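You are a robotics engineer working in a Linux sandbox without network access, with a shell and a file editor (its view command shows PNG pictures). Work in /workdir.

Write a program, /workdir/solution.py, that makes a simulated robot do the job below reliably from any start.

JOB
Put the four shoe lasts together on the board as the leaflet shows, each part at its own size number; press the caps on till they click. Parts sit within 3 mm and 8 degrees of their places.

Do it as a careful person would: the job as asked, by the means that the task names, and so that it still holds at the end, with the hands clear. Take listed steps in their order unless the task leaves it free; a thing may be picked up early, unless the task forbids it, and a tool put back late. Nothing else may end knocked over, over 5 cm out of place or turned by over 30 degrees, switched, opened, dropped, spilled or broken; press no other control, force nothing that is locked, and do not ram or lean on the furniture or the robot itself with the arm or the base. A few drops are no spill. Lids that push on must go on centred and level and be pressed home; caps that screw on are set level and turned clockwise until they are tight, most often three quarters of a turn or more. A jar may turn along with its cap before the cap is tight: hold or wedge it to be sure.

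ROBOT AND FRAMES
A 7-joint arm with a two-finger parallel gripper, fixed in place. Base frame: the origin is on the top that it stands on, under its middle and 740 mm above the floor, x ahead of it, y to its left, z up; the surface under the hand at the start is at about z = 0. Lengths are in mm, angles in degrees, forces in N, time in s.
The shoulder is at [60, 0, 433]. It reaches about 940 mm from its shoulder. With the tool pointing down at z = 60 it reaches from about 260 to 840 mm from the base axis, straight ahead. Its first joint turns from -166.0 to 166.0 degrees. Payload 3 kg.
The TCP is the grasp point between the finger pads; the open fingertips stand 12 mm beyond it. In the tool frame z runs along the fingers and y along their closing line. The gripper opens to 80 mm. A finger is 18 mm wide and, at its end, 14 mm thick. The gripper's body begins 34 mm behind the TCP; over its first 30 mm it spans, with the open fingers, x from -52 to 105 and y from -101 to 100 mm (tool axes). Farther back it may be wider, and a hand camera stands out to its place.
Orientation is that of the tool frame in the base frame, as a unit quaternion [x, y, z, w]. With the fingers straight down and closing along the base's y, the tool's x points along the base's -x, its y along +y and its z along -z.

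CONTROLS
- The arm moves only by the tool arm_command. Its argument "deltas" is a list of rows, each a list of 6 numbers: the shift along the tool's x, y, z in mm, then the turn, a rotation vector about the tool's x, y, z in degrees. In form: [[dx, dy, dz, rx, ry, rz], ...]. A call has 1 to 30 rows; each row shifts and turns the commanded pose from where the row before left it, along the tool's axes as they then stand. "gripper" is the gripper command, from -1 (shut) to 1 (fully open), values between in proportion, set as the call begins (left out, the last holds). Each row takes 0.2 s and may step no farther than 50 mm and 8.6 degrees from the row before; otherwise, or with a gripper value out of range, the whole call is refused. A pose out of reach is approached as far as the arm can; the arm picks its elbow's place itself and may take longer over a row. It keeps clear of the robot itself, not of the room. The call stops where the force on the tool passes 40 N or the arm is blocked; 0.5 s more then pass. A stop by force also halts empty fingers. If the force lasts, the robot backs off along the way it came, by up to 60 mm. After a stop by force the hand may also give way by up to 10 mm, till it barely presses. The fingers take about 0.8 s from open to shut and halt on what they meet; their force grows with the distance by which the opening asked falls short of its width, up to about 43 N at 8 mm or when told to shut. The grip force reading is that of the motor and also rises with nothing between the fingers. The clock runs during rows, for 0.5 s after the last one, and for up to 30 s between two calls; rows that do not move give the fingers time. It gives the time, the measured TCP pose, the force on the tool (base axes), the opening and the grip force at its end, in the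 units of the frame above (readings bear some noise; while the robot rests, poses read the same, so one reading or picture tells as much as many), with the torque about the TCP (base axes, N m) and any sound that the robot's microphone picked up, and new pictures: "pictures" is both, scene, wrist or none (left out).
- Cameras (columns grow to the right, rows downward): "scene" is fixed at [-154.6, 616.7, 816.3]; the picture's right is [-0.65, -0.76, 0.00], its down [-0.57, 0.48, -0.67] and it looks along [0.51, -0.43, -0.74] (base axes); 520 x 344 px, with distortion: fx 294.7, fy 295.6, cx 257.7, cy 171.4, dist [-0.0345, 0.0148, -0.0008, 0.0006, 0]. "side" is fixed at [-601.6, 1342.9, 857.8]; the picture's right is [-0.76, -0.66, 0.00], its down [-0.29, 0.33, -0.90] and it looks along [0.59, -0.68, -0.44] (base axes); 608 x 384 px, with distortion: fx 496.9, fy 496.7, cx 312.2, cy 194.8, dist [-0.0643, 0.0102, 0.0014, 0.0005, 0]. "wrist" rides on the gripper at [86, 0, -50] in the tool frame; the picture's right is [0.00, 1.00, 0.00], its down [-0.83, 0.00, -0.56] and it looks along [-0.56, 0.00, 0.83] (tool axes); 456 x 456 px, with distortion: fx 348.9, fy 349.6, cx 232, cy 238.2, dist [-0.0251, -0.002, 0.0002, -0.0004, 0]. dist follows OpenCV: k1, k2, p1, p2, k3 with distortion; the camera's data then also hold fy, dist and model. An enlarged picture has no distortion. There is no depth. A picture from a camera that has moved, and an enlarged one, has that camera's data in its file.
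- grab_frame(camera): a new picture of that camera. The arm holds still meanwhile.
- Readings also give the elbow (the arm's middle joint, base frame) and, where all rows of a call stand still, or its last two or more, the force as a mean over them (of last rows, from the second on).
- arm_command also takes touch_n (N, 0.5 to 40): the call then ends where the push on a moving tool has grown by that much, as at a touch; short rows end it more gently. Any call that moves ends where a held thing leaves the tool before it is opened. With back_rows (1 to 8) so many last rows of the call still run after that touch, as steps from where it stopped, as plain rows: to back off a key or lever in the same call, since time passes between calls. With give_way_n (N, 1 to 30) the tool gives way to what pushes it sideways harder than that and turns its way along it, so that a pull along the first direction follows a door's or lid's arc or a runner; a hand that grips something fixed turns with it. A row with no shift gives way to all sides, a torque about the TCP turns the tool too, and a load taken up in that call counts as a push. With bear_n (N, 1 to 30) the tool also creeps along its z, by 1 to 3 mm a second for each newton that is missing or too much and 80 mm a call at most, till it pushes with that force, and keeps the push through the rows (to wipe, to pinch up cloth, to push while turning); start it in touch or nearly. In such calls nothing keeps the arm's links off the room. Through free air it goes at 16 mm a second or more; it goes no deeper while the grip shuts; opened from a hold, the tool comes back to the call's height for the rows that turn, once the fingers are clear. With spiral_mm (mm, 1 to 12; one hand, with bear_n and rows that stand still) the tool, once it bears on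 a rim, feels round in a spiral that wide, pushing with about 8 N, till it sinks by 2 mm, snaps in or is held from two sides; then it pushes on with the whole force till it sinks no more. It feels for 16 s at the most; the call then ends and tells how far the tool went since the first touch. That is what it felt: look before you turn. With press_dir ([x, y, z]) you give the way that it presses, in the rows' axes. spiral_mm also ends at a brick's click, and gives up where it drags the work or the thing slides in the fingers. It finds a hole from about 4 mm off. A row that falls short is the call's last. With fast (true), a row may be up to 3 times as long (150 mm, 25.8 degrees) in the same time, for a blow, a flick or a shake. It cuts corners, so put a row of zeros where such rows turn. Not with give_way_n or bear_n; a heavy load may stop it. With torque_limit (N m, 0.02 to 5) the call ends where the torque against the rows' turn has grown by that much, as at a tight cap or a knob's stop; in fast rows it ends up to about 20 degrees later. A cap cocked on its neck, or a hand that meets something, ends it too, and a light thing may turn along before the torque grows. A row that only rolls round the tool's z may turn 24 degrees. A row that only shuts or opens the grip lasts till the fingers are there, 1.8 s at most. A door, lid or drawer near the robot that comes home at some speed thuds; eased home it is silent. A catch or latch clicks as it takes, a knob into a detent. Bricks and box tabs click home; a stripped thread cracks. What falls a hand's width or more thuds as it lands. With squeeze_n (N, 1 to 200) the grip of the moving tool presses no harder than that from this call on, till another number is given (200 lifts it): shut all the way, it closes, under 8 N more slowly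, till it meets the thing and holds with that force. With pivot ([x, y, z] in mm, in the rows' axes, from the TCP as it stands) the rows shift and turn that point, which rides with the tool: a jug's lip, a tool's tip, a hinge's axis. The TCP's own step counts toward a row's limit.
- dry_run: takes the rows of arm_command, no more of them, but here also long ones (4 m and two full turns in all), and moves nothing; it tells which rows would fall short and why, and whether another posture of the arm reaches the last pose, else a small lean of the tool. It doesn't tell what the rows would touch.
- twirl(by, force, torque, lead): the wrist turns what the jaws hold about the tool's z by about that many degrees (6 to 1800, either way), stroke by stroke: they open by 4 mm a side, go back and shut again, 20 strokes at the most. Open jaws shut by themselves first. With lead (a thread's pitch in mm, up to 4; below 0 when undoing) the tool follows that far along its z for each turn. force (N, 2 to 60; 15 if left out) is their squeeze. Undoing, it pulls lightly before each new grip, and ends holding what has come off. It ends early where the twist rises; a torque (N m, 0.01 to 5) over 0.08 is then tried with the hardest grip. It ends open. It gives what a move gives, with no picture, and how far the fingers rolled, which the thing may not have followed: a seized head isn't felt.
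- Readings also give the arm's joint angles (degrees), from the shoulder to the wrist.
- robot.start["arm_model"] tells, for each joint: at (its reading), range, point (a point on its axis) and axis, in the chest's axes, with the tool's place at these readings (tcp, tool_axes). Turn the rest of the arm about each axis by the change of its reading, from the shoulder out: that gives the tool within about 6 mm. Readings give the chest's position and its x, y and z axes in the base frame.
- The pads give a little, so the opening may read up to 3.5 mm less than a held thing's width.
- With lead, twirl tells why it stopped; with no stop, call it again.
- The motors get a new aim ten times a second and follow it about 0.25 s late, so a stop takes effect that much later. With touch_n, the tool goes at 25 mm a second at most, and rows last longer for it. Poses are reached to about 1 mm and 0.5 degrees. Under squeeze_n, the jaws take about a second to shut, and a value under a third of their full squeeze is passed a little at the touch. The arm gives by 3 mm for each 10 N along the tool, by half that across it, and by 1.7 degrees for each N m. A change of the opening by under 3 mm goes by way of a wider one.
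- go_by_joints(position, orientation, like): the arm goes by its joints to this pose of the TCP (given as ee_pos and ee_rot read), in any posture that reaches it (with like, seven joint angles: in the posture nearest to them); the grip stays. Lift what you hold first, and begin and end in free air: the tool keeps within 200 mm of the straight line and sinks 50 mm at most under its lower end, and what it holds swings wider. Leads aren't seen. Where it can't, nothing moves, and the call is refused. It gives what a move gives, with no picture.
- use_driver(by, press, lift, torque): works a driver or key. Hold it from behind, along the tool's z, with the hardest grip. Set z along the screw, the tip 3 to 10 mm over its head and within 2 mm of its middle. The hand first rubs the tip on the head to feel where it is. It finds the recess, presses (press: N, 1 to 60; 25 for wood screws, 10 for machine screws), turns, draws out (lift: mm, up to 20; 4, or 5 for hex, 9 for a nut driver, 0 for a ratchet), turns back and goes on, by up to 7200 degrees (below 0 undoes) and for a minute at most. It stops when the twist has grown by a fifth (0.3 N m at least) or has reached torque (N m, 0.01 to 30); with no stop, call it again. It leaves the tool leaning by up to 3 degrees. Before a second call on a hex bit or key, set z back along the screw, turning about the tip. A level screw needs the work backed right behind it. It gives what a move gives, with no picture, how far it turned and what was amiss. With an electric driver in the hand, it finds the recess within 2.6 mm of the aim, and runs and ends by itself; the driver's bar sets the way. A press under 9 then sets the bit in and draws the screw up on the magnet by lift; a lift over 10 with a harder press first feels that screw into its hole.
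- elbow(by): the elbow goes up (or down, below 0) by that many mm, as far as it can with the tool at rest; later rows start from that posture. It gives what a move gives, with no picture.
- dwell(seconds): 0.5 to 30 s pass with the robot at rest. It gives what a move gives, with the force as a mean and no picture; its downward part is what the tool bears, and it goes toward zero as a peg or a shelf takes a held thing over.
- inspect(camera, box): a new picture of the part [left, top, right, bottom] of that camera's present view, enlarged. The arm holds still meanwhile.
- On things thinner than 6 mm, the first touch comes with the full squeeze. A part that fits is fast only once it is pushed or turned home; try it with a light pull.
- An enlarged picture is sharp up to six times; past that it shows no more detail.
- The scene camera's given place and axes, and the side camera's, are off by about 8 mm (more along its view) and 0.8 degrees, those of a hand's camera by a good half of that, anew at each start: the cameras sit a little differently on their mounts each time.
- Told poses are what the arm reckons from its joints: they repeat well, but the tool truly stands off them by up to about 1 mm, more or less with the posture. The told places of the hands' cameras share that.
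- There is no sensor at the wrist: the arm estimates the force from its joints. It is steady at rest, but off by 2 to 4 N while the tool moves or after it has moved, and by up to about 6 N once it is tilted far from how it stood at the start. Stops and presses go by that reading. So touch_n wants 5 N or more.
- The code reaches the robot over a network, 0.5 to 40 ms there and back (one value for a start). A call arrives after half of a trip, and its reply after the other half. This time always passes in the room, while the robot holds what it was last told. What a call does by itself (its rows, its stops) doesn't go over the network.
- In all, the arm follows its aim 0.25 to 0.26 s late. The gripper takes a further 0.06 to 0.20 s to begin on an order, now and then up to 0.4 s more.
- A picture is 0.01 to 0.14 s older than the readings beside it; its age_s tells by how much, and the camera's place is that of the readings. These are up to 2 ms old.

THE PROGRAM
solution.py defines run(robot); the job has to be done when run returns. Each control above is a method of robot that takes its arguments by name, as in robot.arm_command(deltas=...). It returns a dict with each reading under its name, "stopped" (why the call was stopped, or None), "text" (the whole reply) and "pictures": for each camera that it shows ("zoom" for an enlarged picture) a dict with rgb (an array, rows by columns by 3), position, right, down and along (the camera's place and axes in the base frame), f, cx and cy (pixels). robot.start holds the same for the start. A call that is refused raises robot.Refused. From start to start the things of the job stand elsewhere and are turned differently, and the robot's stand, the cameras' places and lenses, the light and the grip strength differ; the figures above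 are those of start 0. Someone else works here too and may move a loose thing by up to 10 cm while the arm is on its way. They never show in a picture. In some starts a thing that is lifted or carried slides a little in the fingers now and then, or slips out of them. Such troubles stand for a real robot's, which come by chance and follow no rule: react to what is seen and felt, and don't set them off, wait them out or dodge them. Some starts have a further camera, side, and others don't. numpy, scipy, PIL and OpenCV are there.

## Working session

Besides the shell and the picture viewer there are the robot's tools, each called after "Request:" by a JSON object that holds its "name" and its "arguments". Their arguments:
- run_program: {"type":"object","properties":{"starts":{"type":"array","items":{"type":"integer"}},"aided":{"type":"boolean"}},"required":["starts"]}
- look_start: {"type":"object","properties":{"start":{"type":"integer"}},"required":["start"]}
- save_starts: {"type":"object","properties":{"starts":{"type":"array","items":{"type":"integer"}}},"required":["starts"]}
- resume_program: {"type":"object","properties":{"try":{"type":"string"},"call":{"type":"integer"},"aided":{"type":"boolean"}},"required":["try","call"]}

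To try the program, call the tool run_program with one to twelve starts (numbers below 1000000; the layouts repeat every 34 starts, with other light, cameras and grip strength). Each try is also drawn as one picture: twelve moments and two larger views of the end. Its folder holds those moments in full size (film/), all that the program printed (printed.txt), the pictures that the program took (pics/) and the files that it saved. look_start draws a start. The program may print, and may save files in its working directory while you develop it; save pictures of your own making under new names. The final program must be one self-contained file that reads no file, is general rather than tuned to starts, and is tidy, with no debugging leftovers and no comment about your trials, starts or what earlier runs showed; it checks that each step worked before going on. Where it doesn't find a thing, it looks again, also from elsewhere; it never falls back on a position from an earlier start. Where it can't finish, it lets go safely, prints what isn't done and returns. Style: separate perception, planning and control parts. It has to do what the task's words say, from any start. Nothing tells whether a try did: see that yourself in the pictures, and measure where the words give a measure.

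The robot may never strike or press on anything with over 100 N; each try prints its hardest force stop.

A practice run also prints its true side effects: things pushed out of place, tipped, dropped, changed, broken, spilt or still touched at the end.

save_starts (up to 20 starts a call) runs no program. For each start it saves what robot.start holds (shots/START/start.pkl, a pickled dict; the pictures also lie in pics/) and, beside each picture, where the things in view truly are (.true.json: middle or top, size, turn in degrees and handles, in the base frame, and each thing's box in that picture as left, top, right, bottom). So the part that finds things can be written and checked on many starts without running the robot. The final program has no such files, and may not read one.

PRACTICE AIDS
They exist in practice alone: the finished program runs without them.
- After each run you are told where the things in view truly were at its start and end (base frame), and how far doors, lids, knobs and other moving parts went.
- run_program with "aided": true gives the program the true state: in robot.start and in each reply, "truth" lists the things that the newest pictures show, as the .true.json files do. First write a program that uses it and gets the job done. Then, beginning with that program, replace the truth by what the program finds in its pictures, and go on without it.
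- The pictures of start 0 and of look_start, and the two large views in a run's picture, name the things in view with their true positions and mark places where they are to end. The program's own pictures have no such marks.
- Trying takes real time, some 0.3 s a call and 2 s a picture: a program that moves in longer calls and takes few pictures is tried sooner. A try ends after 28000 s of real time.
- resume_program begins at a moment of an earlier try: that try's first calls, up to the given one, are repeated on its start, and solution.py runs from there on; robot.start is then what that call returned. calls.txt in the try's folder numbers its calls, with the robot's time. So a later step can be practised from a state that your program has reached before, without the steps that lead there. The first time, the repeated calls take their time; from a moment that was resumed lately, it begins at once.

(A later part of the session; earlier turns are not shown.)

```bash
cd /workdir && tail -12 dev/m3_ctrl.py && cat dev/m2_plan.py
```

```text
def run(robot):
    job = Job(robot)
    try:
        job.work()
    except Trouble as trouble:
        print(trouble)
    finally:  #DEV
        dump(job)  #DEV
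    left = [str(thing) for thing in job.scene.things if not thing.placed] if job.scene else ["everything"]
    print("Not done: " + ", ".join(left) if left else "All four lasts are together.")


# ======================================================================================================================
# Planning
#
# A grasp is the tool's pose in the frame of the thing. A way is a list of tool poses with straight moves between them.
# A posture is the seven joint angles.
# ======================================================================================================================

OPEN, FINGERTIP = 80.0, 12.0
STAND_OFF = 100.0
ATTEMPTS = 24
DOVETAIL_PLAY = shift(x=0.8)
TWIST_MIDDLE = -JOINT_RANGE[6].mean()
HAND_BOXES = [np.array(box, float) for box in (
    [[-21, -101, -150], [21, 101, -34]],    # palm, with the handle and the cable behind it
    [[-52, -18, -82], [-21, 18, -43]],      # block on the palm
    [[72, -13, -85], [110, 13, -50]],       # camera
    [[21, -13, -99], [82, 13, -68]],        # its stalk
    [[-48, -48, -290], [48, 48, -100]])]    # flange
FOREARM_BOX = np.array([[-55.0, -82.0, -265.0], [55.0, 125.0, 53.0]])
WRIST_BOX = np.array([[0.0, -56.0, -290.0], [136.0, 56.0, -155.0]])


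def pointing_down(yaw, pitch=0.0):
    """The tool with its camera looking toward yaw; with pitch above 0 the fingertips lead that way too."""
    return turn(z=yaw) @ turn(y=180.0 - pitch)


def yaw_of(tool):
    return heading(tool[:3, 1]) - 90.0


def bearing_of(tool):
    return heading(tool[:3, 3] - SHOULDER)


def twist_of(tool, near):
    """How far the wrist is wound: the tool's yaw against its bearing from the shoulder."""
    return near + wrapped(yaw_of(tool) - bearing_of(tool) - near)


def around_shoulder(bearing, radius, height=0.0):
    """A pose at this distance from the first joint's axis, with its x pointing away from it."""
    return shift(*SHOULDER[:2], height) @ turn(z=bearing) @ shift(x=radius)


def line(start, goal, count):
    """The poses of a straight move, without its start."""
    step = difference(start, goal)
    return [stepped(start, step * share) for share in np.linspace(0, 1, count + 1)[1:]]


@lru_cache(maxsize=None)
def board_rim():
    points = box_points(BOARD_BOX * [1, 1, 0.5], 7)
    return points[box_distance(points[:, :2], BOARD_BOX[:, :2]) > -1]


class Obstacles:
    """All that the arm and its load must keep clear of, as points with a margin each."""

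    def __init__(self, scene, without=(), margin=3.0):
        sheet = leaflet_points(np.linspace(-0.5, 0.5, 43)[:, None], np.linspace(0, 1, 41)).reshape(-1, 3)
        strut = box_points(np.array([[-LEAFLET_DEPTH, -20.0, 0.0], [-LEAFLET_LEAN + 30, 20.0, 200.0]]), 20)
        foot = box_points(np.array([[-LEAFLET_DEPTH, -LEAFLET_WIDTH / 2, 0.0], [0.0, LEAFLET_WIDTH / 2, 0.0]]), 15)
        groups = [(carry(scene.leaflet, np.vstack([sheet, strut, foot])), margin + 3), (box_points(STAND_BOX, 15), 7.0),
                  (box_points(POST_BOX, 25), 20.0), (box_points(TRUNK_BOX, 24), 5.0)]
        groups += [(carry(frame, corners(box)), margin) for frame, box in scene.board_fittings()]
        groups.append((carry(scene.board, board_rim()) - [0, 0, margin], margin))
        groups += [(carry(thing.pose, thing.shape.points), margin) for thing in scene.known() if thing not in without]
        self.points = np.vstack([points for points, _ in groups])
        self.margins = np.concatenate([np.full(len(points), room) for points, room in groups])
        self.to_board, self.to_wall, self.wall_margin = inverse(scene.board), inverse(scene.wall), margin + 3
        self.tree = KDTree(self.points)

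    def _gap(self, frame, box):
        near = self.tree.query_ball_point(carry(frame, box.mean(axis=0)), np.linalg.norm(box[1] - box[0]) / 2 + 30)
        distances = box_distance(carry(inverse(frame), self.points[near]), box) - self.margins[near]
        outline = carry(frame, corners(box))
        over_ground = min(outline[:, 2].min(), box_distance(carry(self.to_board, outline), BOARD_BOX).min())
        return min(distances.min(initial=10.0), carry(self.to_wall, outline)[:, 0].min() - self.wall_margin,
                   5 * (over_ground - 1.0))

    def hand_room(self, tool, opening):
        """The least room (mm) beyond the margins that the hand has."""
        return min(self._gap(tool, box) for box in finger_boxes(opening) + HAND_BOXES)

    def thing_room(self, shape, frame):
        """How far the nearest point lies outside a thing that has this pose, with no margin."""
        near = self.tree.query_ball_point(carry(frame, shape.centre), np.linalg.norm(np.ptp(shape.box, axis=0)) / 2)
        points = carry(inverse(frame), self.points[near])
        return (points @ shape.planes[:, :3].T + shape.planes[:, 3]).max(axis=1).min(initial=10.0)

    def wrist_room(self, joints):
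        frames, boxes = arm_frames(joints), (FOREARM_BOX, WRIST_BOX)
        return min(min(self._gap(frame, box), carry(frame, corners(box))[:, 2].min() - 20.0)
                   for frame, box in zip(frames, boxes))

    def room(self, tool, opening, load=None, joints=None):
        """The same for hand, wrist and load, which is a held thing's pose in the tool frame and its box."""
        joints = easiest_posture([tool])[1] if joints is None else joints
        if joints is None:
            return -np.inf
        load_room = self._gap(tool @ load[0], load[1]) if load else np.inf
        return min(self.hand_room(tool, opening), self.wrist_room(joints), load_room)


def strain(joints):
    """How awkward a posture is, by its swung elbow, its wound wrist and the joints near their ends."""
    margin = np.minimum(joints - JOINT_RANGE[:, 0], JOINT_RANGE[:, 1] - joints)
    cost = (joints[..., 2] / 60) ** 2 + (joints[..., 4] / 100) ** 2 + ((np.maximum(0, 10 - margin) / 6) ** 2).sum(-1)
    return np.where((margin > 1.5).all(axis=-1), cost, np.inf)


def easiest_posture(way):
    """The least strain with which the arm can follow a way, and the posture at its end (None if it can't)."""
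    options = np.array([postures(tool) for tool in way])
    cost = strain(options).max(axis=0)
    return cost.min(), options[-1, cost.argmin()] if np.isfinite(cost.min()) else None


def postures_along(joints, way):
    """The postures in which the arm will follow a way by itself: each is the nearest to the one before."""
    for tool in way:
        options = postures(tool)
        distances = np.linalg.norm(options - joints, axis=1)
        if np.isfinite(distances).any():
            joints = options[np.nanargmin(distances + 1e3 * np.isinf(strain(options)))]
        yield joints


def wrist_clears(joints, way, obstacles):
    """Whether wrist and forearm have room all along a way that starts from this posture."""
    needed = min(0.0, obstacles.wrist_room(joints) - 1.0)
    return all(obstacles.wrist_room(posture) >= needed for posture in postures_along(joints, way))


def swings(start, goal, twists):
    """Ways round the shoulder from start to goal, the most direct one first. twists: the wrist's at both ends."""
    first, last = (np.array([bearing_of(tool), np.linalg.norm((tool[:3, 3] - SHOULDER)[:2]), tool[2, 3], twist, share])
                   for tool, twist, share in zip((start, goal), twists, (0, 1)))
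    leans = [turn(z=-yaw_of(tool)) @ pose(rotation=tool[:3, :3]) for tool in (start, goal)]
    lean = difference(*leans)
    for height, radii in itertools.product((0, 170, 230, 310, 390), ((0, 900), (330, 900), (330, 500), (330, 380))):
        ends = [np.r_[end[0], np.clip(end[1], *radii), max(end[2], height), end[3:]] for end in (first, last)]
        way = []
        for one, other in itertools.pairwise([first, *ends, last]):
            span = other - one
            length = np.linalg.norm([np.radians(span[0]) * max(one[1], other[1]), span[1], span[2]])
            angle = np.hypot(span[0] + span[3], np.linalg.norm(lean[3:]) * span[4])
            count = int(np.ceil(max(length / 44, angle / 8) - 1e-6))
            way += [around_shoulder(*station[:3]) @ turn(z=station[3]) @ stepped(leans[0], lean * station[4])
                    for station in np.linspace(one, other, count + 1)[1:]]
        yield way or [goal]


def free_swings(joints, goal, obstacles, opening, load=None):
    """A few swings from a posture to a pose that are within reach and have room all the way."""
    start = tool_of(joints)
    twist = twist_of(start, -joints[4] - joints[6])
    needed = min(0.0, obstacles.room(start, opening, load, joints), obstacles.room(goal, opening, load)) - 1.0
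    windings = sorted(twist_of(goal, TWIST_MIDDLE) + np.array([-360, 0, 360]), key=lambda end: abs(end - TWIST_MIDDLE))
    for end in (end for end in windings if abs(end - TWIST_MIDDLE) < 200):
        yield from itertools.islice((way for way in swings(start, goal, (twist, end))
                                     if all(obstacles.room(tool, opening, load) >= needed for tool in way)), 2)


def cut_up(start, goal, step):
    """The postures from one to another, without the first, so close that no joint turns by more than the step."""
    return np.linspace(start, goal, int(np.ceil(np.abs(goal - start).max() / step)) + 1)[1:]


def relaxed_postures(joints, obstacles, opening, load=None):
    """Easy postures nearby to which the arm can go by its joints with room all the way."""
    start = tool_of(joints)
    twist = np.clip(twist_of(start, -joints[4] - joints[6]), -100, 190)
    needed = min(0.0, obstacles.room(start, opening, load, joints)) - 1.0
    for radius, height in ((np.linalg.norm((start[:3, 3] - SHOULDER)[:2]), 170), (370, 190), (360, 280), (380, 420)):
        tool = around_shoulder(np.clip(bearing_of(start), -120, 120), np.clip(radius, 360, 600), max(height, start[2, 3]))
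        _, goal = easiest_posture([tool @ pointing_down(twist)])
        if goal is not None and all(obstacles.room(tool_of(between), opening, load, between) >= needed
                                    for between in cut_up(joints, goal, 4)):
            yield goal


@dataclass
class Grasp:
    """With aside, the hand comes down off centre along its closing line and the near finger draws the thing in."""
    tool: np.ndarray
    opening: float
    width: float
    cost: float
    aside: float = 0.0

    def at(self, frame):
        """The tool pose for taking a thing that has this pose."""
        return frame @ self.tool @ shift(y=self.aside)


def pinch(position, yaw, pitch):
    """The tool whose fingertips meet at this position."""
    return shift(*position) @ pointing_down(yaw, pitch) @ shift(z=-FINGERTIP)


def cap_grasps():
    for yaw, pitch in itertools.product(range(0, 360, 10), (0, -15, 15, -30, 30)):
        slant = np.sin(np.radians(pitch))
        tool = pinch((0, 0, 2.2 + (9 - 7 * abs(slant)) * abs(slant)), yaw, pitch) @ shift(x=-7 * slant)
        yield Grasp(tool, 40.0, 2 * CAP_RADIUS, abs(pitch) / 10)


def part_grasps(kind, size):
    """Grasps across the part, best low down and near its centre of mass, with the camera facing the joint."""
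    length, height = last_length(size), joint_height(size)
    if kind == HEEL:
        spots = [(-0.19 * length, height - below, cost) for below, cost in ((32, 0), (27, 0.7), (21, 1.6))]
        spots.append((-13.0, height - 26, 2))
        stances = list(itertools.product((180, 0), (0, -15, 15, -30, 30)))
    else:
        spots = [(0.135 * length, height / 2 - 11.2, 0), (0.135 * length, height / 3 + 2, 4.5)]
        stances = [(0, pitch) for pitch in (0, -15, 15, -30)]
    for (x, z, cost), (yaw, pitch), room in itertools.product(spots, stances, (18.0, 9.0)):
        _, half, _, top, _, exponent = last_profile(size, JOINT + (x + np.array([0.0, 9.0])) / length)
        width = 2 * (half * (1 - (z / top) ** exponent) ** (1 / exponent)).max()
        yield Grasp(pinch((x, 0, z), yaw, pitch), min(OPEN, 2 * half.max() + room), width,
                    cost + abs(pitch) / 10 + 2 * (yaw != stances[0][0]) + (room < 18))


@lru_cache(maxsize=None)
def fitting_grasps(kind, size):
    """The grasps on an upright thing with which it can be assembled."""
    return list(cap_grasps() if kind == CAP else part_grasps(kind, size))


def pinch_lines(thing):
    """Lines along which the fingers can close on a thing: a point, a direction and a cost."""
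    if thing.kind == CAP:
        directions = [(turn(z=yaw) @ turn(x=roll))[:3, 1] for yaw in range(0, 180, 10) for roll in (0, 8, -8)]
        return [(thing.centre, direction, 6 * abs(direction @ thing.pose[:3, 2])) for direction in directions]
    length, height = last_length(thing.size), joint_height(thing.size)
    if thing.kind == HEEL:
        points = [((-0.19 * length, 0, 0.38 * height), 0), ((-13, 0, 0.5 * height), 2.5)]
        turns = [(0, 0, 0), (0, 90, 0.5), (90, 0, 3), (10, 0, 2), (20, 0, 3), (0, 20, 4)]
    else:
        points = [((0.2 * length, -1, 12), 0), ((0.1 * length, 0, 14), 2), ((0.33 * length, -1, 8), 2.5)]
        turns = [(0, 0, 0), (90, 0, 1.5), (10, 0, 1), (20, 0, 1.5), (40, 0, 2.5), (0, 18, 4), (0, 35, 6)]
    turns += [(-roll, -yaw, cost) for roll, yaw, cost in turns if (roll + yaw) % 90]
    return [(carry(thing.pose, point), (thing.pose @ turn(x=roll, z=yaw))[:3, 1], aside + askew)
            for point, aside in points for roll, yaw, askew in turns]


@lru_cache(maxsize=None)
def hand_corners(opening):
    return np.vstack([corners(box) for box in finger_boxes(opening) + HAND_BOXES])


def deepest_grasp(thing, aim, ground, room):
    """The grasp nearest to a tool pose that the ground and the thing's own bulk allow; None if it is too shallow."""
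    skin = carry(inverse(aim) @ thing.pose, thing.shape.skin)
    grasps = []
    for x in (0.0, -4.0, 4.0, -8.0, 8.0):
        between, beneath = (skin[np.abs(skin[:, 0] - x) < half] for half in (10.5, 24.0))
        near = between[np.abs(between[:, 2]) < FINGERTIP, 1]
        y = (near.min() + near.max()) / 2
        opening = min(OPEN, round(2 * np.abs(between[between[:, 2] < FINGERTIP + 2, 1] - y).max() + room))
        hand = carry(aim @ shift(x, y), hand_corners(opening))
        sunk = (ground(hand - 10 * aim[:3, 2]) + 1.8 - hand[:, 2]).max()
        z = min(0.0, sunk / aim[2, 2], beneath[:, 2].min() - HAND_BOXES[0][1, 2] - 2.5)
        held = between[np.abs(between[:, 2] - z - 2) < 10, 1]
        if z > (-13.0 if thing.kind == CAP else -22.0) and opening > np.ptp(near) + 6 and len(held):
            cost = np.hypot(x, z) / 7 + (thing.kind == CAP) * max(0.0, -9.0 - z)
            grasps.append(Grasp(inverse(thing.pose) @ aim @ shift(x, y, z), opening, np.ptp(held), cost))
    return min(grasps, key=lambda grasp: grasp.cost, default=None)


def loose_grasps(thing, ground):
    """Grasps from all sides on a thing in any attitude, which serve for moving it or setting it upright."""
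    rooms = (20.0, 7.0 if thing.kind == CAP else 10.0)
    for point, across, cost in pinch_lines(thing):
        if abs(across[2]) > 0.42:
            continue
        for side, pitch, room in itertools.product((1, -1), range(-50, 36, 5), rooms):
            aim = shift(*point) @ pointing_down(heading(side * across) - 90)
            aim = aim @ turn(x=-np.degrees(np.arcsin(side * across[2]))) @ turn(y=-pitch)
            if grasp := deepest_grasp(thing, aim, ground, room):
                grasp.cost += cost + abs(pitch) / 30 + 3 * abs(across[2]) + (room < 20)
                yield grasp
                spare = (OPEN - grasp.opening) / 2
                for aside in (-spare, spare) if room < 20 and spare > 4 else ():
                    yield Grasp(grasp.tool, OPEN, grasp.width, grasp.cost + 2, aside)


@lru_cache(maxsize=None)
def hand_leans():
    """Directions in the tool frame that can be made to point down."""
    return np.array([(turn(y=pitch) @ turn(x=roll))[:3, 2] for pitch in range(-70, 71, 5) for roll in range(-48, 49, 8)])


@lru_cache(maxsize=None)
def toppling(shape):
    """A tree of directions in a shape's frame, and the likely cost of how it ends when let go with each one down."""
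    cube = box_points(np.outer([-12, 12], [1, 1, 1]), 1)
    tree = KDTree(unit(cube[np.abs(cube).max(axis=1) > 11.5]))
    heights = ((shape.hull - shape.mass) @ tree.data.T).max(axis=0)
    near = tree.query(tree.data, 25)[1]
    lower = near[np.arange(tree.n), heights[near[:, :9]].argmin(axis=1)]
    for _ in range(7):
        lower = lower[lower]
    tilt = np.degrees(np.arccos(-tree.data[lower, 2]))
    return tree, np.where(tilt < 20, 0.0, 4 + tilt / 10)[near].mean(axis=1)


def landings(shape, in_hand, opening):
    """Costs and poses over the origin in which a held thing can be let go: best upright, or tipping over to that."""
    downs = np.vstack([hand_leans() @ in_hand[:3, :3], [0, 0, -1]])
    lowest, hand = ((points @ downs.T).max(axis=0)
                    for points in (shape.points, carry(inverse(in_hand), hand_corners(opening))))
    drop = np.maximum(0.0, hand + 3.0 - lowest)
    tree, outcomes = toppling(shape)
    tilt, lean = np.degrees(np.arccos(np.clip([-downs[:, 2], downs @ in_hand[2, :3]], -1, 1)))
    costs = outcomes[tree.query(downs)[1]] + np.minimum(tilt, 90) / 12 + drop / 4 + (lean / 45) ** 3
    for best in costs.argsort():
        frame = levelling(downs[best])
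        yield costs[best], shift(*-carry(frame, shape.mass)[:2], lowest[best] + drop[best]) @ frame


def backed_off(tool):
    return tool @ shift(z=-STAND_OFF)


def approach(tool):
    """The way straight in to a pose from its stand-off."""
    return [backed_off(tool)] + line(backed_off(tool), tool, 4)


def lift(thing, tool, opening, obstacles):
    """The way out from a grasp: up, as little as gives room for what follows, then back along the fingers."""
    def room(way):
        steps = line(tool, way[0], 3)[1:] + line(*way, 8)
        return min(0.0, *(min(obstacles.hand_room(step, opening),
                              obstacles.thing_room(thing.shape, step @ inverse(tool) @ thing.pose) - 2) for step in steps))

    return max(([shift(z=rise) @ tool, shift(z=rise) @ backed_off(tool)] for rise in (10, 25, 45, 65)), key=room)


def approach_cost(tool, opening, obstacles, slack=2.5):
    """The cost of going straight in to a pose: high where the hand cuts into the margins, infinite beyond slack."""
    way, room = approach(tool), 0.0
    for step in way[::-1]:
        room = min(room, obstacles.hand_room(step, opening))
        if room < -slack:
            return np.inf
    cost, joints = easiest_posture(way[::2])
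    return cost - 6 * room if joints is not None and obstacles.wrist_room(joints) >= 0 else np.inf


def goal_of(scene, thing):
    """Where a thing is to end. A heel has some play about its peg, which the forepart is to take out."""
    if thing.kind == HEEL:
        return scene.lane(thing.size)
    heel, peg = scene.thing(HEEL, thing.size).pose, shift(x=peg_x(thing.size))
    if thing.kind == FOREPART:
        return pose((heel @ peg)[:3, 3], scene.board[:3, :3]) @ inverse(peg) @ DOVETAIL_PLAY
    return heel @ seat_on_heel(thing.size)


def is_at_place(scene, thing):
    """A heel that stands upright near its place can only be on its peg; the others are measured against it."""
    if not thing.upright or not (thing.kind == HEEL or scene.thing(HEEL, thing.size).placed):
        return False
    error = np.linalg.norm(thing.centre - carry(goal_of(scene, thing), thing.shape.centre))
    return error < (6.0 if thing.kind == HEEL else 2.2)


def things_due(scene):
    """The things of the leaflet's earliest unfinished step that are still worth trying, the least troublesome first."""
    left = [thing for thing in scene.things if not thing.placed and thing.failures < ATTEMPTS
            and (thing.kind == HEEL or scene.thing(HEEL, thing.size).placed)]
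    return sorted((thing for thing in left if thing.kind == left[0].kind), key=lambda thing: thing.failures)


def goals_for(scene, thing, tool_in_thing):
    """The poses in which a held thing may end: a cap may be turned about its pin to suit the hand."""
    if thing.kind != CAP:
        return [goal_of(scene, thing)]
    return [goal_of(scene, thing) @ turn(z=yaw - yaw_of(tool_in_thing)) for yaw in (180, 0, 135, 225, 90, 270)]


def best_first(options, extra_cost):
    """The options of (cost, option) pairs by their cost plus an extra one, which is only worked out when needed."""
    queue = [(cost, number, False, option) for number, (cost, option) in enumerate(options)]
    heapq.heapify(queue)
    while queue:
        cost, number, complete, option = heapq.heappop(queue)
        if complete:
            yield option
        elif np.isfinite(cost := cost + extra_cost(option)):
            heapq.heappush(queue, (cost, number, True, option))


def repeats(thing, tool):
    """How often the hand has already come to a thing in about this pose, which is given in the thing's frame."""
    return sum((np.abs(tool - tried) < [0.2, 0.2, 0.2, 4.0]).all() for tried in thing.tried)


def pick_plans(scene, thing, fitting, obstacles=None):
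    """Grasps with which the thing can be taken and then assembled (if fitting) or set down; the best one first."""
    obstacles = obstacles or Obstacles(scene, without=[thing])

    def effort(grasp):
        cost = approach_cost(grasp.at(thing.pose), grasp.opening, obstacles) / 3
        if not np.isfinite(cost):
            return cost
        if not fitting:
            return cost + next(landings(thing.shape, inverse(grasp.tool), grasp.width + 20))[0]
        costs = (approach_cost(goal @ grasp.tool, grasp.width + 10, obstacles, slack=1.5)
                 for goal in goals_for(scene, thing, grasp.tool))
        return cost + next(filter(np.isfinite, costs), np.inf) / 3

    if fitting:
        grasps = fitting_grasps(thing.kind, thing.size) if thing.upright else []
    else:
        grasps = loose_grasps(thing, scene.ground)
    return best_first([(grasp.cost + 2.5 * repeats(thing, grasp.tool), grasp) for grasp in grasps], effort)


def blockers(scene, thing):
    """The loose neighbours without any one of which the thing could be taken."""
    for other in scene.known(but=thing):
        if (not other.placed and np.linalg.norm(other.centre - thing.centre) < 200
                and next(pick_plans(scene, thing, False, Obstacles(scene, without=[thing, other])), None)):
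            yield other


def escapes(scene, thing, obstacles):
    """Costs and shifts by which a thing can slide from a tight place toward open ground."""
    tall = KDTree(obstacles.points[obstacles.points[:, 2] > 3 * BOARD_TOP, :2])
    needed = min(0.0, obstacles.thing_room(thing.shape, thing.pose)) - 2.0

    def fits(slide):
        return (obstacles.thing_room(thing.shape, shift(*slide) @ thing.pose) > needed
                and scene.off_table(thing.centre + slide) < max(30.0, scene.off_table(thing.centre)))

    def cost(slide):
        return np.linalg.norm(slide) / 50 - min(90.0, tall.query((thing.centre + slide)[:2])[0]) / 6

    for ahead in circle(24) @ scene.board[:3, :3].T:
        slides = list(itertools.takewhile(fits, np.outer(range(10, 330, 10), ahead)))
        yield from ((cost(slide), slide) for slide in slides[3::4] if cost(slide) < cost(0 * slide))


def pusher(thing, ahead, rotation, ground):
    """The tool that stands behind a thing with shut fingers, ready to push through its centre of mass."""
    mass, hull = carry(thing.pose, thing.shape.mass), carry(thing.pose, thing.shape.hull)
    tool = shift(*mass) @ rotation @ shift(z=-FINGERTIP)
    tips = carry(tool, np.vstack([corners(box) for box in finger_boxes(0.0)[::2]]))
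    back = (tips @ ahead).max() - (hull @ ahead).min() + 6.0
    return shift(z=max(mass[2] - 2.0, ground(mass) + 2.5) - tips[:, 2].min()) @ shift(*-back * ahead) @ tool


def shoves(scene, thing):
    """Tool poses at the start and at the end of pushes that free a thing which no grasp reaches; the best first."""
    around, along = Obstacles(scene), Obstacles(scene, without=[thing])
    stances = list(itertools.product(range(0, 360, 30), range(-40, 31, 10), (0, -15, 15)))
    options = []
    for cost, slide in sorted(escapes(scene, thing, along), key=lambda escape: escape[0])[:30]:
        for yaw, pitch, roll in stances:
            start = pusher(thing, unit(slide), pointing_down(heading(slide) + yaw, pitch) @ turn(x=roll), scene.ground)
            cost_here = cost + (abs(pitch) + abs(roll)) / 20 + 2 * (yaw % 90 > 0)
            options.append((cost_here + 2.5 * repeats(thing, inverse(thing.pose) @ start), (start, shift(*slide) @ start)))

    def effort(ends):
        cost = approach_cost(ends[0], 0.0, around) / 3
        if np.isfinite(cost) and all(along.hand_room(tool, 0.0) > -2.0 for tool in line(*ends, 12)):
            return cost + approach_cost(ends[1], 0.0, along) / 3
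        return np.inf

    return best_first(options, effort)


def free_spots(scene, thing):
    """Spots on the table with room all round, turned so that the thing is handy there; near ones first."""
    others = Obstacles(scene, without=[thing]).points[:, :2]
    others = np.vstack([others, carry(scene.board, box_points(BOARD_BOX, 30))[:, :2]])
    needed, spots = np.linalg.norm(np.ptp(thing.shape.hull[:, :2], axis=0)) / 2 + 12, []
    for angle, radius in itertools.product(range(-120, 121, 4), range(320, 660, 25)):
        frame = around_shoulder(angle, radius)
        room = np.linalg.norm(others - frame[:2, 3], axis=1).min()
        if room > needed and scene.off_table(frame[:3, 3]) < 15:
            spots.append((np.linalg.norm(frame[:3, 3] - thing.centre) + abs(radius - 450) - 6 * min(room, 140), frame))
    ahead = 180 * (thing.kind == HEEL)
    return [frame @ turn(z=yaw + ahead) for _, frame in sorted(spots, key=lambda spot: spot[0])[:20:2]
            for yaw in (90, 135, 45, 180, 0, -45, -90)]


def search_places(last_seen):
    """Points to look at for a missing thing and the sides to look from: where it was, then all over the table."""
    near = [] if last_seen is None else [(last_seen, side) for side in (0, 180, 90, -90)]
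    rings = ((420, 0, range(120, -121, -40)), (190, 180, range(-100, 101, 50)), (720, 0, range(125, -126, -25)),
             (420, 120, range(-100, 101, 40)))
    return near + [(around_shoulder(bearing, radius)[:3, 3], side)
                   for radius, side, bearings in rings for bearing in bearings]


def viewpoints(point, distance, yaws, obstacles):
    """Tool poses from which the camera has a point in the middle of its picture, the handiest first."""
    tools = []
    for yaw, pitch in itertools.product(yaws, (-15, 0, -30, 15)):
        camera = pointing_down(yaw, pitch) @ TOLD_MOUNT
        tool = shift(*(point - distance * camera[:3, 2] - camera[:3, 3])) @ pointing_down(yaw, pitch)
        cramped = max(0.0, 270 - np.linalg.norm((tool[:3, 3] - SHOULDER)[:2])) / 15
        tools.append((abs(pitch + 10) / 10 + abs(wrapped(yaw - yaws[0])) / 60 + cramped, tool))

    def effort(tool):
        return easiest_posture([tool])[0] if obstacles.room(tool, OPEN) >= 0 else np.inf

    return best_first(tools, effort)
```

```bash
cd /workdir && cat dev/d5.py dev/x2.py dev/m4_dev.py dev/lg.sh dev/d3.py; ls tries 2>/dev/null | tail -20; ls
```

```text
import sys; sys.path.insert(0,'dev')
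from dbg import *
for a in sys.argv[1:]:
    run,k,kind,size=a.split(':'); D=None
    v,sc,held=load(run,int(k)); sc.table=_t if (_t:=__import__('dbg')._c[run][int(k)]['state'].get('table')) is not None else sc.table; th=sc.thing(kind,int(size))
    t=time.process_time(); g=next(pick_plans(sc,th,False),None); t1=time.process_time()
    print(a,th.centre,'tilt %.0f'%tilt_of(th.pose),'t %.1f'%(t1-t))
    if g:
        c,f=next(landings(th.shape,inverse(g.tool),g.width+20)); tool=g.at(th.pose)
        w=lift(th,tool,g.width,Obstacles(sc,without=[th]))
        print('   grasp cost %.1f lean %.0f w %.0f | landing cost %.1f tilt %.0f lean %.0f | rise %.0f'%(g.cost,180-tilt_of(tool),g.width,c,tilt_of(f),180-tilt_of(f@g.tool),w[0][2,3]-tool[2,3]))
    else:
        for s,e in itertools.islice(shoves(sc,th),2): print('   shove',carry(inverse(sc.board),s[:3,3]),carry(inverse(sc.board),e[:3,3]),'yaw %.0f lean %.0f'%(yaw_of(inverse(sc.board)@s),180-tilt_of(s)),'t %.1f'%(time.process_time()-t1))


# practice only: lets held things fall during a carry
_rng = None; _drops = []
_bring = Job.bring_over
def _bring_drop(self, goals, opening, ahead=0.0):
    global _rng
    arm = self.arm
    if _rng is None: _rng = np.random.default_rng(int(abs(arm.robot.start["ee_pos"][1] * 1000 + arm.robot.start["pictures"]["wrist"]["rgb"].sum())) + SALT)
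    name = str(self.held)
    if isinstance(goals, list) and name not in _drops and _rng.random() < CHANCE[self.held.kind]:
        _drops.append(name)
        self.relax()
        high = self.holding(shift(z=max(45.0, CARRY_HEIGHT - goals[0][2, 3])) @ goals[0])
        swing = next(free_swings(arm.joints, high, *self.surroundings()), None)
        if swing and len(swing) > 4:
            k = int(_rng.integers(2, len(swing) - 1))
            arm.withdraw(swing[:k])
            lean = _rng.uniform(-1, 1, 2) * 22
            arm.withdraw([shift(z=25) @ arm.pose @ turn(*lean)])
            arm.follow([shift(*(swing[k + 1][:3, 3] - swing[k - 1][:3, 3])) @ arm.pose], gripper=1.0)
            arm.grip(0.0)
            log("DROPPED", name, arm.pose[:3, 3])
            raise Trouble("practice drop")
    return _bring(self, goals, opening, ahead)
Job.bring_over = _bring_drop
CHANCE = {HEEL: 0.5, FOREPART: 0.5, CAP: 0.6}; SALT = 0


import pickle, time
_LOG = []; _VIEWS = []
def log(*a):
    with np.printoptions(precision=2, suppress=True, linewidth=200):
        _LOG.append(" ".join(f"{x:.2f}" if isinstance(x, float) else str(x) for x in a))
    open("log.txt", "a").write(_LOG[-1] + "\n")
_JOB = []
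def keep(arm, view):
    import copy
    job = _JOB[0] if _JOB else None
    st = None
    if job and job.scene:
        st = dict(things=[(t.kind, t.size, t.pose, t.placed) for t in job.scene.things], board=job.scene.board, leaflet=job.scene.leaflet, wall=job.scene.wall, table=job.scene.table,
                  held=job.held and (job.held.kind, job.held.size), in_hand=job.in_hand)
    pic = dict(rgb=view.raw.astype(np.uint8), f=view.focal[0], fy=view.focal[1], cx=view.middle[0] + .5, cy=view.middle[1] + .5, dist=view.distortion,
               position=view.told[:3, 3], right=view.told[:3, 0], down=view.told[:3, 1], along=view.told[:3, 2])
    _VIEWS.append(dict(pic=pic, opening=arm.opening, mount=arm.mount_error, gains=arm.gains, state=st, t=arm.reply["time"]))
    log(f"  [view {len(_VIEWS) - 1} t={arm.reply['time']}]")
def dump(job):
    pickle.dump(_VIEWS, open("views.pkl", "wb"))
_init = Job.__init__
def _new(self, robot):
    _init(self, robot); _JOB.append(self)
Job.__init__ = _new
def dev_swing(arm, q0, t0, goal):
    dq = arm.joints - q0
    pts = np.array([tool_of(q0 + dq * s)[:3, 3] for s in np.linspace(0, 1, 12)])
    want = 0.8 + max(np.linalg.norm(np.diff(pts, axis=0), axis=1).sum() / 260, np.abs(dq).max() / 43)
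    took = arm.reply["time"] - t0
    if arm.reply["stopped"] or np.abs(arm.joints - goal).max() > 8:
        log(" SWING", q0, goal, arm.joints, arm.reply["stopped"], arm.opening)
    log(f"  [swing {took:.1f} {want:.1f}]")
# usage: lg.sh RUN from to   (condensed log with view numbers)
awk '/^  \[view/{v=$2; next} /^  \[/{next} /^  follow/{next} /^ relax/{next} {print v":"$0}' runs/$1/log.txt | sed 's/np.float64//g; s/array//g; s/  */ /g' | sed -n "$2,$3p" | cut -c1-170
import sys; sys.path.insert(0,'dev')
from dbg import *
from p8fn import blame, NAMES
run,k,kind,size=sys.argv[1],int(sys.argv[2]),sys.argv[3],int(sys.argv[4])
v,sc,held=load(run,k); th=sc.thing(kind,size); print(th.pose[:3,3],tilt_of(th.pose), sc.board[:3,3],heading(sc.board[:,0]))
ob=Obstacles(sc,without=[th]); R=[]
for g in loose_grasps(th,sc.ground):
    tool=g.at(th.pose); way=approach(tool)
    hr=min(ob.hand_room(w,g.opening) for w in way)
    c,j=easiest_posture(way[::2]) if hr>-25 else (np.inf,None)
    R.append((min(hr,ob.wrist_room(j) if j is not None else -99),hr,g,j))
for r,hr,g,j in sorted(R,key=lambda r:-r[0])[:8]:
    tool=g.at(th.pose)
    b=min((blame(sc,ob,w,box),n,k) for k,w in enumerate(approach(tool)) for box,n in zip(finger_boxes(g.opening)+HAND_BOXES,NAMES))
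    w=min((blame(sc,ob,f,box),n) for f,box,n in zip(arm_frames(j),(FOREARM_BOX,WRIST_BOX),('forearm','wrist'))) if j is not None else ((0,'unreach'),'')
    print('    cost %.1f yaw %.0f up %.0f roll %.0f aside %.0f | %.1f %s %s k%d | %.1f %s %s'%(g.cost,yaw_of(tool),np.degrees(np.arcsin(tool[2,0])),np.degrees(np.arcsin(tool[2,1])),g.aside,*b[0],b[1],b[2],*w[0],w[1]), j if j is None else j.round())
for g in itertools.islice(pick_plans(sc,th,False),8):
    tool=g.at(th.pose); o10=Obstacles(sc,margin=10.)
    j0=easiest_posture([v.tool])[1]
    print(round(g.cost,1),round(yaw_of(tool)),round(180-tilt_of(tool)),'swings',len(list(free_swings(j0,backed_off(tool),o10,80.))), 'room', o10.room(backed_off(tool),80.))
dev
pics
runs
shots
solution.py
start0
tab.py
```

```bash
cd /workdir && cat dev/m1_perc.py | sed -n 1,360p
```

```text
# ======================================================================================================================
# Perception
#
# Everything is measured with the wrist camera, by laying the known shapes over its pictures.
# ======================================================================================================================

TOLD_MOUNT = pose((86.5, 0.0, -51.25), [[0, -0.8266, -0.5628], [1, 0, 0], [0, -0.5628, 0.8266]])
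RESTING, FREE = np.array([30.0, 30.0, 1e-3, 1e-3, 1e-3, 30.0]), np.full(6, 30.0)


class View:
    """One picture of the wrist camera, with the fingers where they stood."""

    def __init__(self, picture, opening):
        self.raw = picture["rgb"].astype(np.float32)
        self.focal = np.array([picture["f"], picture.get("fy", picture["f"])])
        self.middle = np.array([picture["cx"], picture["cy"]]) - 0.5
        self.distortion = np.array(picture.get("dist", np.zeros(5)), float)
        axes = Rotation.from_matrix(np.transpose([picture["right"], picture["down"], picture["along"]]))
        self.told = pose(picture["position"], axes.as_matrix())
        self.tool = self.told @ inverse(TOLD_MOUNT)
        self.opening, self.fingers = opening, [(self.tool, box) for box in finger_boxes(opening)]
        self.calibrate(np.zeros(6))
        self.balance(np.ones(3))

    def calibrate(self, mount_error):
        self.camera = stepped(self.told, mount_error)
        self.eye = self.camera[:3, 3]

    def balance(self, gains):
        self.rgb = self.raw * gains.astype(np.float32)
        self.green = greenness(cv2.GaussianBlur(self.rgb, (0, 0), 0.7)) > 0.5

    def _distort(self, flat):
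        k1, k2, p1, p2, _ = self.distortion
        x, y = flat[..., 0], flat[..., 1]
        square = x * x + y * y
        radial = 1 + k1 * square + k2 * square ** 2
        return np.stack([x * radial + 2 * p1 * x * y + p2 * (square + 2 * x * x),
                         y * radial + 2 * p2 * x * y + p1 * (square + 2 * y * y)], axis=-1)

    def project(self, points):
        local = (points - self.eye) @ self.camera[:3, :3]
        flat = np.clip(local[..., :2] / np.maximum(local[..., 2:], 1e-3), -1.5, 1.5)
        return self.middle + self.focal * self._distort(flat)

    def rays(self, pixels):
        flat = wanted = (pixels - self.middle) / self.focal
        for _ in range(4):
            flat = flat + wanted - self._distort(flat)
        return unit(np.concatenate([flat, np.ones_like(flat[..., :1])], axis=-1)) @ self.camera[:3, :3].T

    def on_level(self, pixels, height):
        rays = self.rays(pixels)
        return self.eye + rays * (height - self.eye[2]) / np.minimum(rays[..., 2:], -1e-3)

    def inside(self, pixels, border=3):
        return ((pixels >= border) & (pixels <= np.array(self.raw.shape[1::-1]) - 1 - border)).all(axis=-1)

    def sample(self, pixels, image=None):
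        """Colours at a grid of pixel positions."""
        grid = pixels.astype(np.float32)
        return cv2.remap(self.rgb if image is None else image, grid[..., 0], grid[..., 1], cv2.INTER_LINEAR,
                         borderMode=cv2.BORDER_REPLICATE)

    def shows(self, points, blinds=()):
        """Which points are in the picture, with neither the robot nor one of these (pose, box) pairs in the way."""
        seen = self.inside(self.project(points))
        for frame, box in [*blinds, *self.fingers, (np.eye(4), STAND_BOX)]:
            start, ends = carry(inverse(frame), self.eye), carry(inverse(frame), points)
            crossings = (box[:, None] + [[[-1.5]], [[1.5]]] - start) / (ends - start + 1e-9)
            seen &= crossings.min(axis=0).max(axis=1) > np.minimum(crossings.max(axis=0).min(axis=1), 1.0)
        return seen

    def cover(self, point_sets, grow=0):
        """Mask of the pixels within the convex hull of any of these sets of points."""
        mask = np.zeros(self.green.shape, np.uint8)
        for pixels in point_sets:
            cv2.fillConvexPoly(mask, cv2.convexHull(np.round(pixels * 8).astype(np.int32)), 1, shift=3)
        return (cv2.dilate(mask, np.ones((2 * grow + 1,) * 2)) if grow else mask) > 0

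    def silhouette(self, shape, frame, grow=0):
        rings = self.project(carry(frame, np.concatenate([shape.rings[:-1:2], shape.rings[-1:]])))
        return self.cover(np.concatenate([rings[:-1], rings[1:]], axis=1), grow)

    def clutter(self, things):
        """Mask of the pixels at which these things are expected."""
        mask = np.zeros(self.green.shape, bool)
        for thing in things:
            if self.inside(self.project(carry(thing.pose, thing.shape.points))).any():
                mask |= self.silhouette(thing.shape, thing.pose, 3)
                mask |= self.box_mask([(thing.pose, box) for box in thing.shape.fittings], 2)
        return mask

    def marked(self, pixels, mask):
        return self.sample(pixels[None], mask.astype(np.uint8))[0] > 0

    def box_mask(self, boxes, grow=0):
        """Mask of these (pose, box) pairs, as far as they lie in front of the camera."""
        grids = [carry(frame, box_points(box, 40)) for frame, box in boxes]
        grids = [grid[unit(grid - self.eye) @ self.camera[:3, 2] > 0.55] for grid in grids]
        return self.cover([self.project(grid) for grid in grids if len(grid)], grow)


# ---- Colours: each gives about 1 for its colour and 0 for others -----------------------------------------------------

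def greenness(rgb):
    red, green, blue = np.moveaxis(rgb, -1, 0)
    return np.clip(np.minimum((green - red) / 0.35, (green - blue) / 0.7) / (green + 6), 0, 1)


def woodness(rgb):
    red, green, blue = np.moveaxis(rgb, -1, 0)
    return ((green > 0.7 * red) & (green < 0.92 * red) & (blue > 0.28 * red) & (blue < 0.75 * red)) * 1.0


def redness(rgb):
    red, green, blue = np.moveaxis(rgb, -1, 0)
    return np.clip((red - 1.5 * np.maximum(green, blue)) / (red + 10) / 0.4, 0, 1)


def yellowness(rgb):
    red, green, blue = np.moveaxis(rgb, -1, 0)
    strength = np.clip((np.minimum(red, green) - 1.8 * blue) / (green + 10) / 0.5, 0, 1)
    return strength * ((green > 0.6 * red) & (green < 1.05 * red))


def blueness(rgb):
    red, green, blue = np.moveaxis(rgb, -1, 0)
    return np.clip((blue - np.maximum(1.2 * red, green)) / (blue + 10) / 0.4, 0, 1)


CAP_COLOUR = {21: redness, 23: yellowness, 25: blueness}


def grey_gains(views):
    """Gains of the three channels that turn the grey of the room neutral."""
    colours = np.vstack([view.raw[::4, ::4].reshape(-1, 3) for view in views])
    grey = (np.ptp(colours, axis=1) < 0.3 * colours.max(axis=1)) & (colours.min(axis=1) > 50)
    tint = np.median(colours[grey] / colours[grey].mean(axis=1, keepdims=True), axis=0)
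    return 1 / tint


# ---- The board and the camera's mount --------------------------------------------------------------------------------

@lru_cache(maxsize=None)
def board_outlines():
    """Points and normals of the four outlines that are printed on the board."""
    points, normals = [], []
    along = (1 - np.cos(np.linspace(0.2, np.pi - 0.2, 60))) / 2
    for size in SIZES:
        x, half, middle, *_ = last_profile(size, along)
        for side in (-1, 1):
            line = np.c_[x, LANE_Y[size] + middle + side * half, 0 * x]
            points.append(line)
            normals.append(unit(np.cross([0, 0, 1], np.gradient(line, axis=0))))
    return np.vstack(points), np.vstack(normals)


def board_pose(x, y, yaw):
    return shift(x, y, BOARD_TOP) @ turn(z=yaw)


def rough_board(views):
    """The patch of light wood that has the board's size, with the toes toward the robot; None if there is none."""
    step = 3.0
    axis = np.arange(-800, 800, step)
    ground = np.stack(np.broadcast_arrays(axis[None], axis[:, None], BOARD_TOP), axis=-1)
    votes = np.zeros(ground.shape[:2])
    for view in views:
        pixels = view.project(ground)
        seen = view.inside(pixels) & (view.sample(pixels, view.box_mask(view.fingers, 12).astype(np.uint8)) == 0)
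        votes += seen * (woodness(view.sample(pixels)) - 0.4)
    wood = ndimage.binary_opening(ndimage.binary_fill_holes(ndimage.binary_closing(votes > 0)), iterations=5)
    best, least = None, 60.0
    for patch in cv2.findContours(wood.astype(np.uint8), cv2.RETR_EXTERNAL, cv2.CHAIN_APPROX_SIMPLE)[0]:
        middle, sides, angle = cv2.minAreaRect(patch)
        misfit = np.abs(np.sort(sides) * step - np.ptp(BOARD_BOX, axis=0)[:2]).sum()
        if misfit < least:
            middle = axis[0] + step * np.array(middle)
            yaw = angle + 90 * (sides[0] > sides[1])
            yaw += 180 * (abs(wrapped(yaw - heading(-middle))) > 90)
            best, least = board_pose(*middle, yaw) @ shift(x=-BOARD_BOX[:, 0].mean()), misfit
    return best


def trace_outlines(view, board, reach, hidden=None):
    """Look for the printed lines within reach (mm) of their places: which points were found, and at which pixels."""
    points, normals = board_outlines()
    world = carry(board, points)
    pixels = view.project(world)
    across = view.project(world + normals @ board[:3, :3].T) - pixels
    scale = np.linalg.norm(across, axis=1, keepdims=True) + 1e-6
    flank = 8
    stride = np.maximum(0.25 / scale, 0.15)
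    steps = np.arange(-1, 1.01, 1 / (np.ceil(reach / stride.min()) + flank)) * (np.ceil(reach / stride.min()) + flank)
    scan = pixels[:, None] + steps[:, None] * (stride * across)[:, None]
    colours = ndimage.gaussian_filter1d(view.sample(scan), 1.5, axis=1)
    light = colours[..., 0]
    before, middle, after = light[:, :-2 * flank], light[:, flank:-flank], light[:, 2 * flank:]
    wood = woodness(colours)
    depth = ((before + after) / 2 - middle - 0.3 * np.abs(before - after)) / (before + after + 1) * 2
    depth *= wood[:, :-2 * flank] * wood[:, 2 * flank:] * (np.abs(steps[flank:-flank] * stride) <= reach)
    rows, peak = np.arange(len(points)), np.clip(depth.argmax(axis=1), 1, depth.shape[1] - 2)
    left, top, right = (depth[rows, peak + k] for k in (-1, 0, 1))
    found = (top > 0.05) & (left > 0) & (right > 0) & view.shows(world)
    if hidden is not None:
        found &= ~view.marked(pixels, hidden)
    offset = steps[peak + flank] + np.clip((right - left) / (2 * (2 * top - left - right) + 1e-9), -1, 1)
    return np.flatnonzero(found), (pixels + offset[:, None] * stride * across)[found]


def outline_errors(view, board, trace):
    points, normals = (array[trace[0]] for array in board_outlines())
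    return ((carry(inverse(board), view.on_level(trace[1], BOARD_TOP)) - points) * normals).sum(axis=1)


def fit_board_and_mount(views, board, mount_error):
    """The board's pose and the error of the camera's mount that make all views agree, and how many points do."""
    values = np.r_[board[:2, 3], heading(board[:, 0]), mount_error]

    def errors(trial, traces, scale):
        for view in views:
            view.calibrate(trial[3:])
        found = [outline_errors(view, board_pose(*trial[:3]), trace) for view, trace in zip(views, traces)]
        return np.r_[scale * np.arcsinh(np.concatenate(found) / scale), trial[3:] * [0.4, 0.4, 0.4, 6, 6, 6]]

    for reach in (12, 6, 3, 2):
        traces = [trace_outlines(view, board_pose(*values[:3]), reach) for view in views]
        values = least_squares(errors, values, args=(traces, reach / 4), max_nfev=12).x
        agreeing = int((np.abs(errors(values, traces, 1.0)) < 0.7).sum())
    return board_pose(*values[:3]), values[3:], agreeing


def board_in_view(view, board, hidden=None):
    """The board's pose as this one picture has it, which takes out the arm's small errors at that place."""
    start = np.r_[board[:2, 3], heading(board[:, 0])]
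    values = start
    for reach in (3, 1.5):
        trace = trace_outlines(view, board_pose(*values), reach, hidden)
        values = least_squares(
            lambda trial: np.r_[outline_errors(view, board_pose(*trial), trace), (trial - start) * [0.4, 0.4, 3.0]],
            values, loss="soft_l1", f_scale=0.2, max_nfev=10).x
    return board_pose(*values)


# ---- The leaflet and the wall ----------------------------------------------------------------------------------------

def leaflet_points(across, up):
    """Points of the leaning sheet in the leaflet's frame (foot of the sheet, x toward the reader), from shares."""
    return np.stack(np.broadcast_arrays(-LEAFLET_LEAN * up, LEAFLET_WIDTH * across, LEAFLET_HEIGHT * up), axis=-1)


def best_edge(views, frames, inner, outer, contrast, hidden=None):
    """The frame in which the colours at the inner and at the outer points have the most contrast."""
    frames, total = np.array(frames), np.zeros(len(frames))
    for view in views:
        pixels = [view.project(np.einsum("fij,pj->fpi", frames[:, :3, :3], points) + frames[:, None, :3, 3])
                  for points in (inner, outer)]
        seen = view.inside(pixels[0]) & view.inside(pixels[1])
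        if hidden:
            mask = hidden(view).astype(np.uint8)
            seen &= view.sample(pixels[0], mask) + view.sample(pixels[1], mask) == 0
        total += (contrast(view.sample(pixels[0]) + 5, view.sample(pixels[1]) + 5) * seen).sum(axis=1)
    return frames[total.argmax()]


def frames_near(frame, *ranges):
    return [frame @ shift(x, y) @ turn(z=yaw) for x, y, yaw in itertools.product(*ranges)]


def find_leaflet(views, board):
    """The pose behind the board at which the sheet's edges part white paper from what lies around it."""
    spread, rise = np.linspace(-0.47, 0.47, 24), np.linspace(0.02, 0.6, 12)
    inner, outer = (np.vstack([leaflet_points(spread, 0.015 * side), leaflet_points(0.5 - 0.01 * side, rise),
                               leaflet_points(0.01 * side - 0.5, rise)]) for side in (1, -1))
    frame = board @ shift(z=-BOARD_TOP)
    for ranges in ((range(-220, -94, 5), range(-150, 151, 6), range(-10, 11, 2)),
                   (range(-6, 7, 2), range(-8, 9, 2), np.arange(-2, 2.1, 0.5))):
        frame = best_edge(views, frames_near(frame, *ranges), inner, outer,
                          lambda paper, ground: np.clip(np.log(paper.min(axis=-1) / ground.min(axis=-1)), -0.4, 0.4))
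    return frame


def leaflet_mask(view, leaflet):
    """Mask of the sheet, whose pictures look like the things."""
    sheet = carry(leaflet, leaflet_points(np.array([[-0.51], [0.51]]), np.linspace(0, 1.03, 9)).reshape(-1, 3))
    sheet = sheet[(sheet - view.eye) @ view.camera[:3, 2] > 20]
    return view.cover([view.project(sheet)] if len(sheet) else [])


def find_wall(views, leaflet):
    """The line behind the leaflet at which the table ends, as a pose with its x toward the room."""
    beside = np.outer(np.r_[-560:-229:15, 230:561:15], [0, 1, 0])
    frames = frames_near(leaflet, np.arange(-LEAFLET_DEPTH - 120, -LEAFLET_DEPTH + 8, 2), [0], np.arange(-7, 7.1, 0.5))
    return best_edge(views, frames, beside + [3, 0, 0], beside - [3, 0, 0],
                     lambda table, wall: np.minimum(np.abs(np.log(table / wall)).max(axis=-1), 0.4),
                     lambda view: leaflet_mask(view, leaflet) | view.box_mask(view.fingers, 6) | view.green)


# ---- Parts and caps --------------------------------------------------------------------------------------------------

@dataclass
class Match:
    """A pose laid over pictures: the share of the visible outline that lies on an edge, and the share in sight."""
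    pose: np.ndarray
    support: float = 0.0
    in_sight: float = 0.0


def scan_edges(view, pixels, normals, reach, colour):
    """Offsets (px) along the normals at which the colour ends (None: at which any changes); NaN if out of reach."""
    steps = np.arange(-np.ceil(reach) - 4, np.ceil(reach) + 4.1, 0.5)
    scan = pixels[:, None] + steps[:, None] * normals[:, None]
    colours = view.sample(scan)
    smooth = ndimage.uniform_filter1d(colours, 3, axis=1)
    if colour:
        fall = colour(smooth[:, 4:-12]) - colour(smooth[:, 12:-4])
    else:
        fall = np.tanh(np.linalg.norm(np.log((smooth[:, 5:-11] + 12) / (smooth[:, 11:-5] + 12)), axis=2) / 0.5)
    fall *= view.inside(scan[:, 4:-12], 0) & view.inside(scan[:, 12:-4], 0)
    best = (fall * (1 - 0.3 * np.abs(steps[8:-8]) / reach)).argmax(axis=1)
    rows = np.arange(len(pixels))
    window = colours[rows[:, None], best[:, None] + np.arange(17)]
    within, beyond = window[:, :4].mean(axis=1, keepdims=True), window[:, -4:].mean(axis=1, keepdims=True)
    contrast = ((within - beyond) ** 2).sum(axis=2)
    mixture = ((window[:, 3:-3] - beyond) * (within - beyond)).sum(axis=2) / (contrast + 1e-6)
    offsets = steps[best + 8] + (np.clip(mixture, -0.2, 1.2).sum(axis=1) - 5.5) / 2
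    return np.where((fall[rows, best] > 0.35) & (contrast[:, 0] > 8 ** 2), offsets, np.nan)


def measure_outline(view, thing, frame, reach, hidden):
    """Points and normals of the thing's visible outline, how far (mm) out of each the picture has it, and its share."""
    shape = thing.shape
    local, normals = shape.contour(carry(inverse(frame), view.eye))
    points, normals = carry(frame, local), normals @ frame[:3, :3].T
    pixels = view.project(points)
    outward = unit(view.project(points + 0.1 * normals) - pixels)
    kept = ~(view.marked(pixels + 2.5 * outward, view.silhouette(shape, frame)) & view.inside(pixels))
    spaced = np.zeros(len(points), bool)
    spaced[np.unique(np.round(points / 1.5), axis=0, return_index=True)[1]] = True
    if thing.kind == HEEL:
        kept &= box_distance(local, SLOT_BOX) > 0
    total = (kept & spaced).sum()
    kept &= spaced & view.shows(points, [(frame, box) for box in shape.fittings]) & ~view.marked(pixels, hidden)
    points, normals, pixels, outward = points[kept], normals[kept], pixels[kept], outward[kept]
    if len(points) < 5:
        return np.zeros((0, 3)), np.zeros((0, 3)), np.zeros(0), 0.0
    distance = np.linalg.norm(points - view.eye, axis=1)
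    reach = max(1.5, reach * view.focal[0] / distance.mean())
    offsets = scan_edges(view, pixels, outward, reach, colour_of(thing))
    gaps = (view.rays(pixels + offsets[:, None] * outward) * normals).sum(axis=1) * distance
    return points, normals, gaps, len(points) / total


def colour_of(thing):
    if thing.kind == SEAT:
        return lambda rgb: 1 - greenness(rgb)
    return CAP_COLOUR.get(thing.size) if thing.kind == CAP else greenness
```

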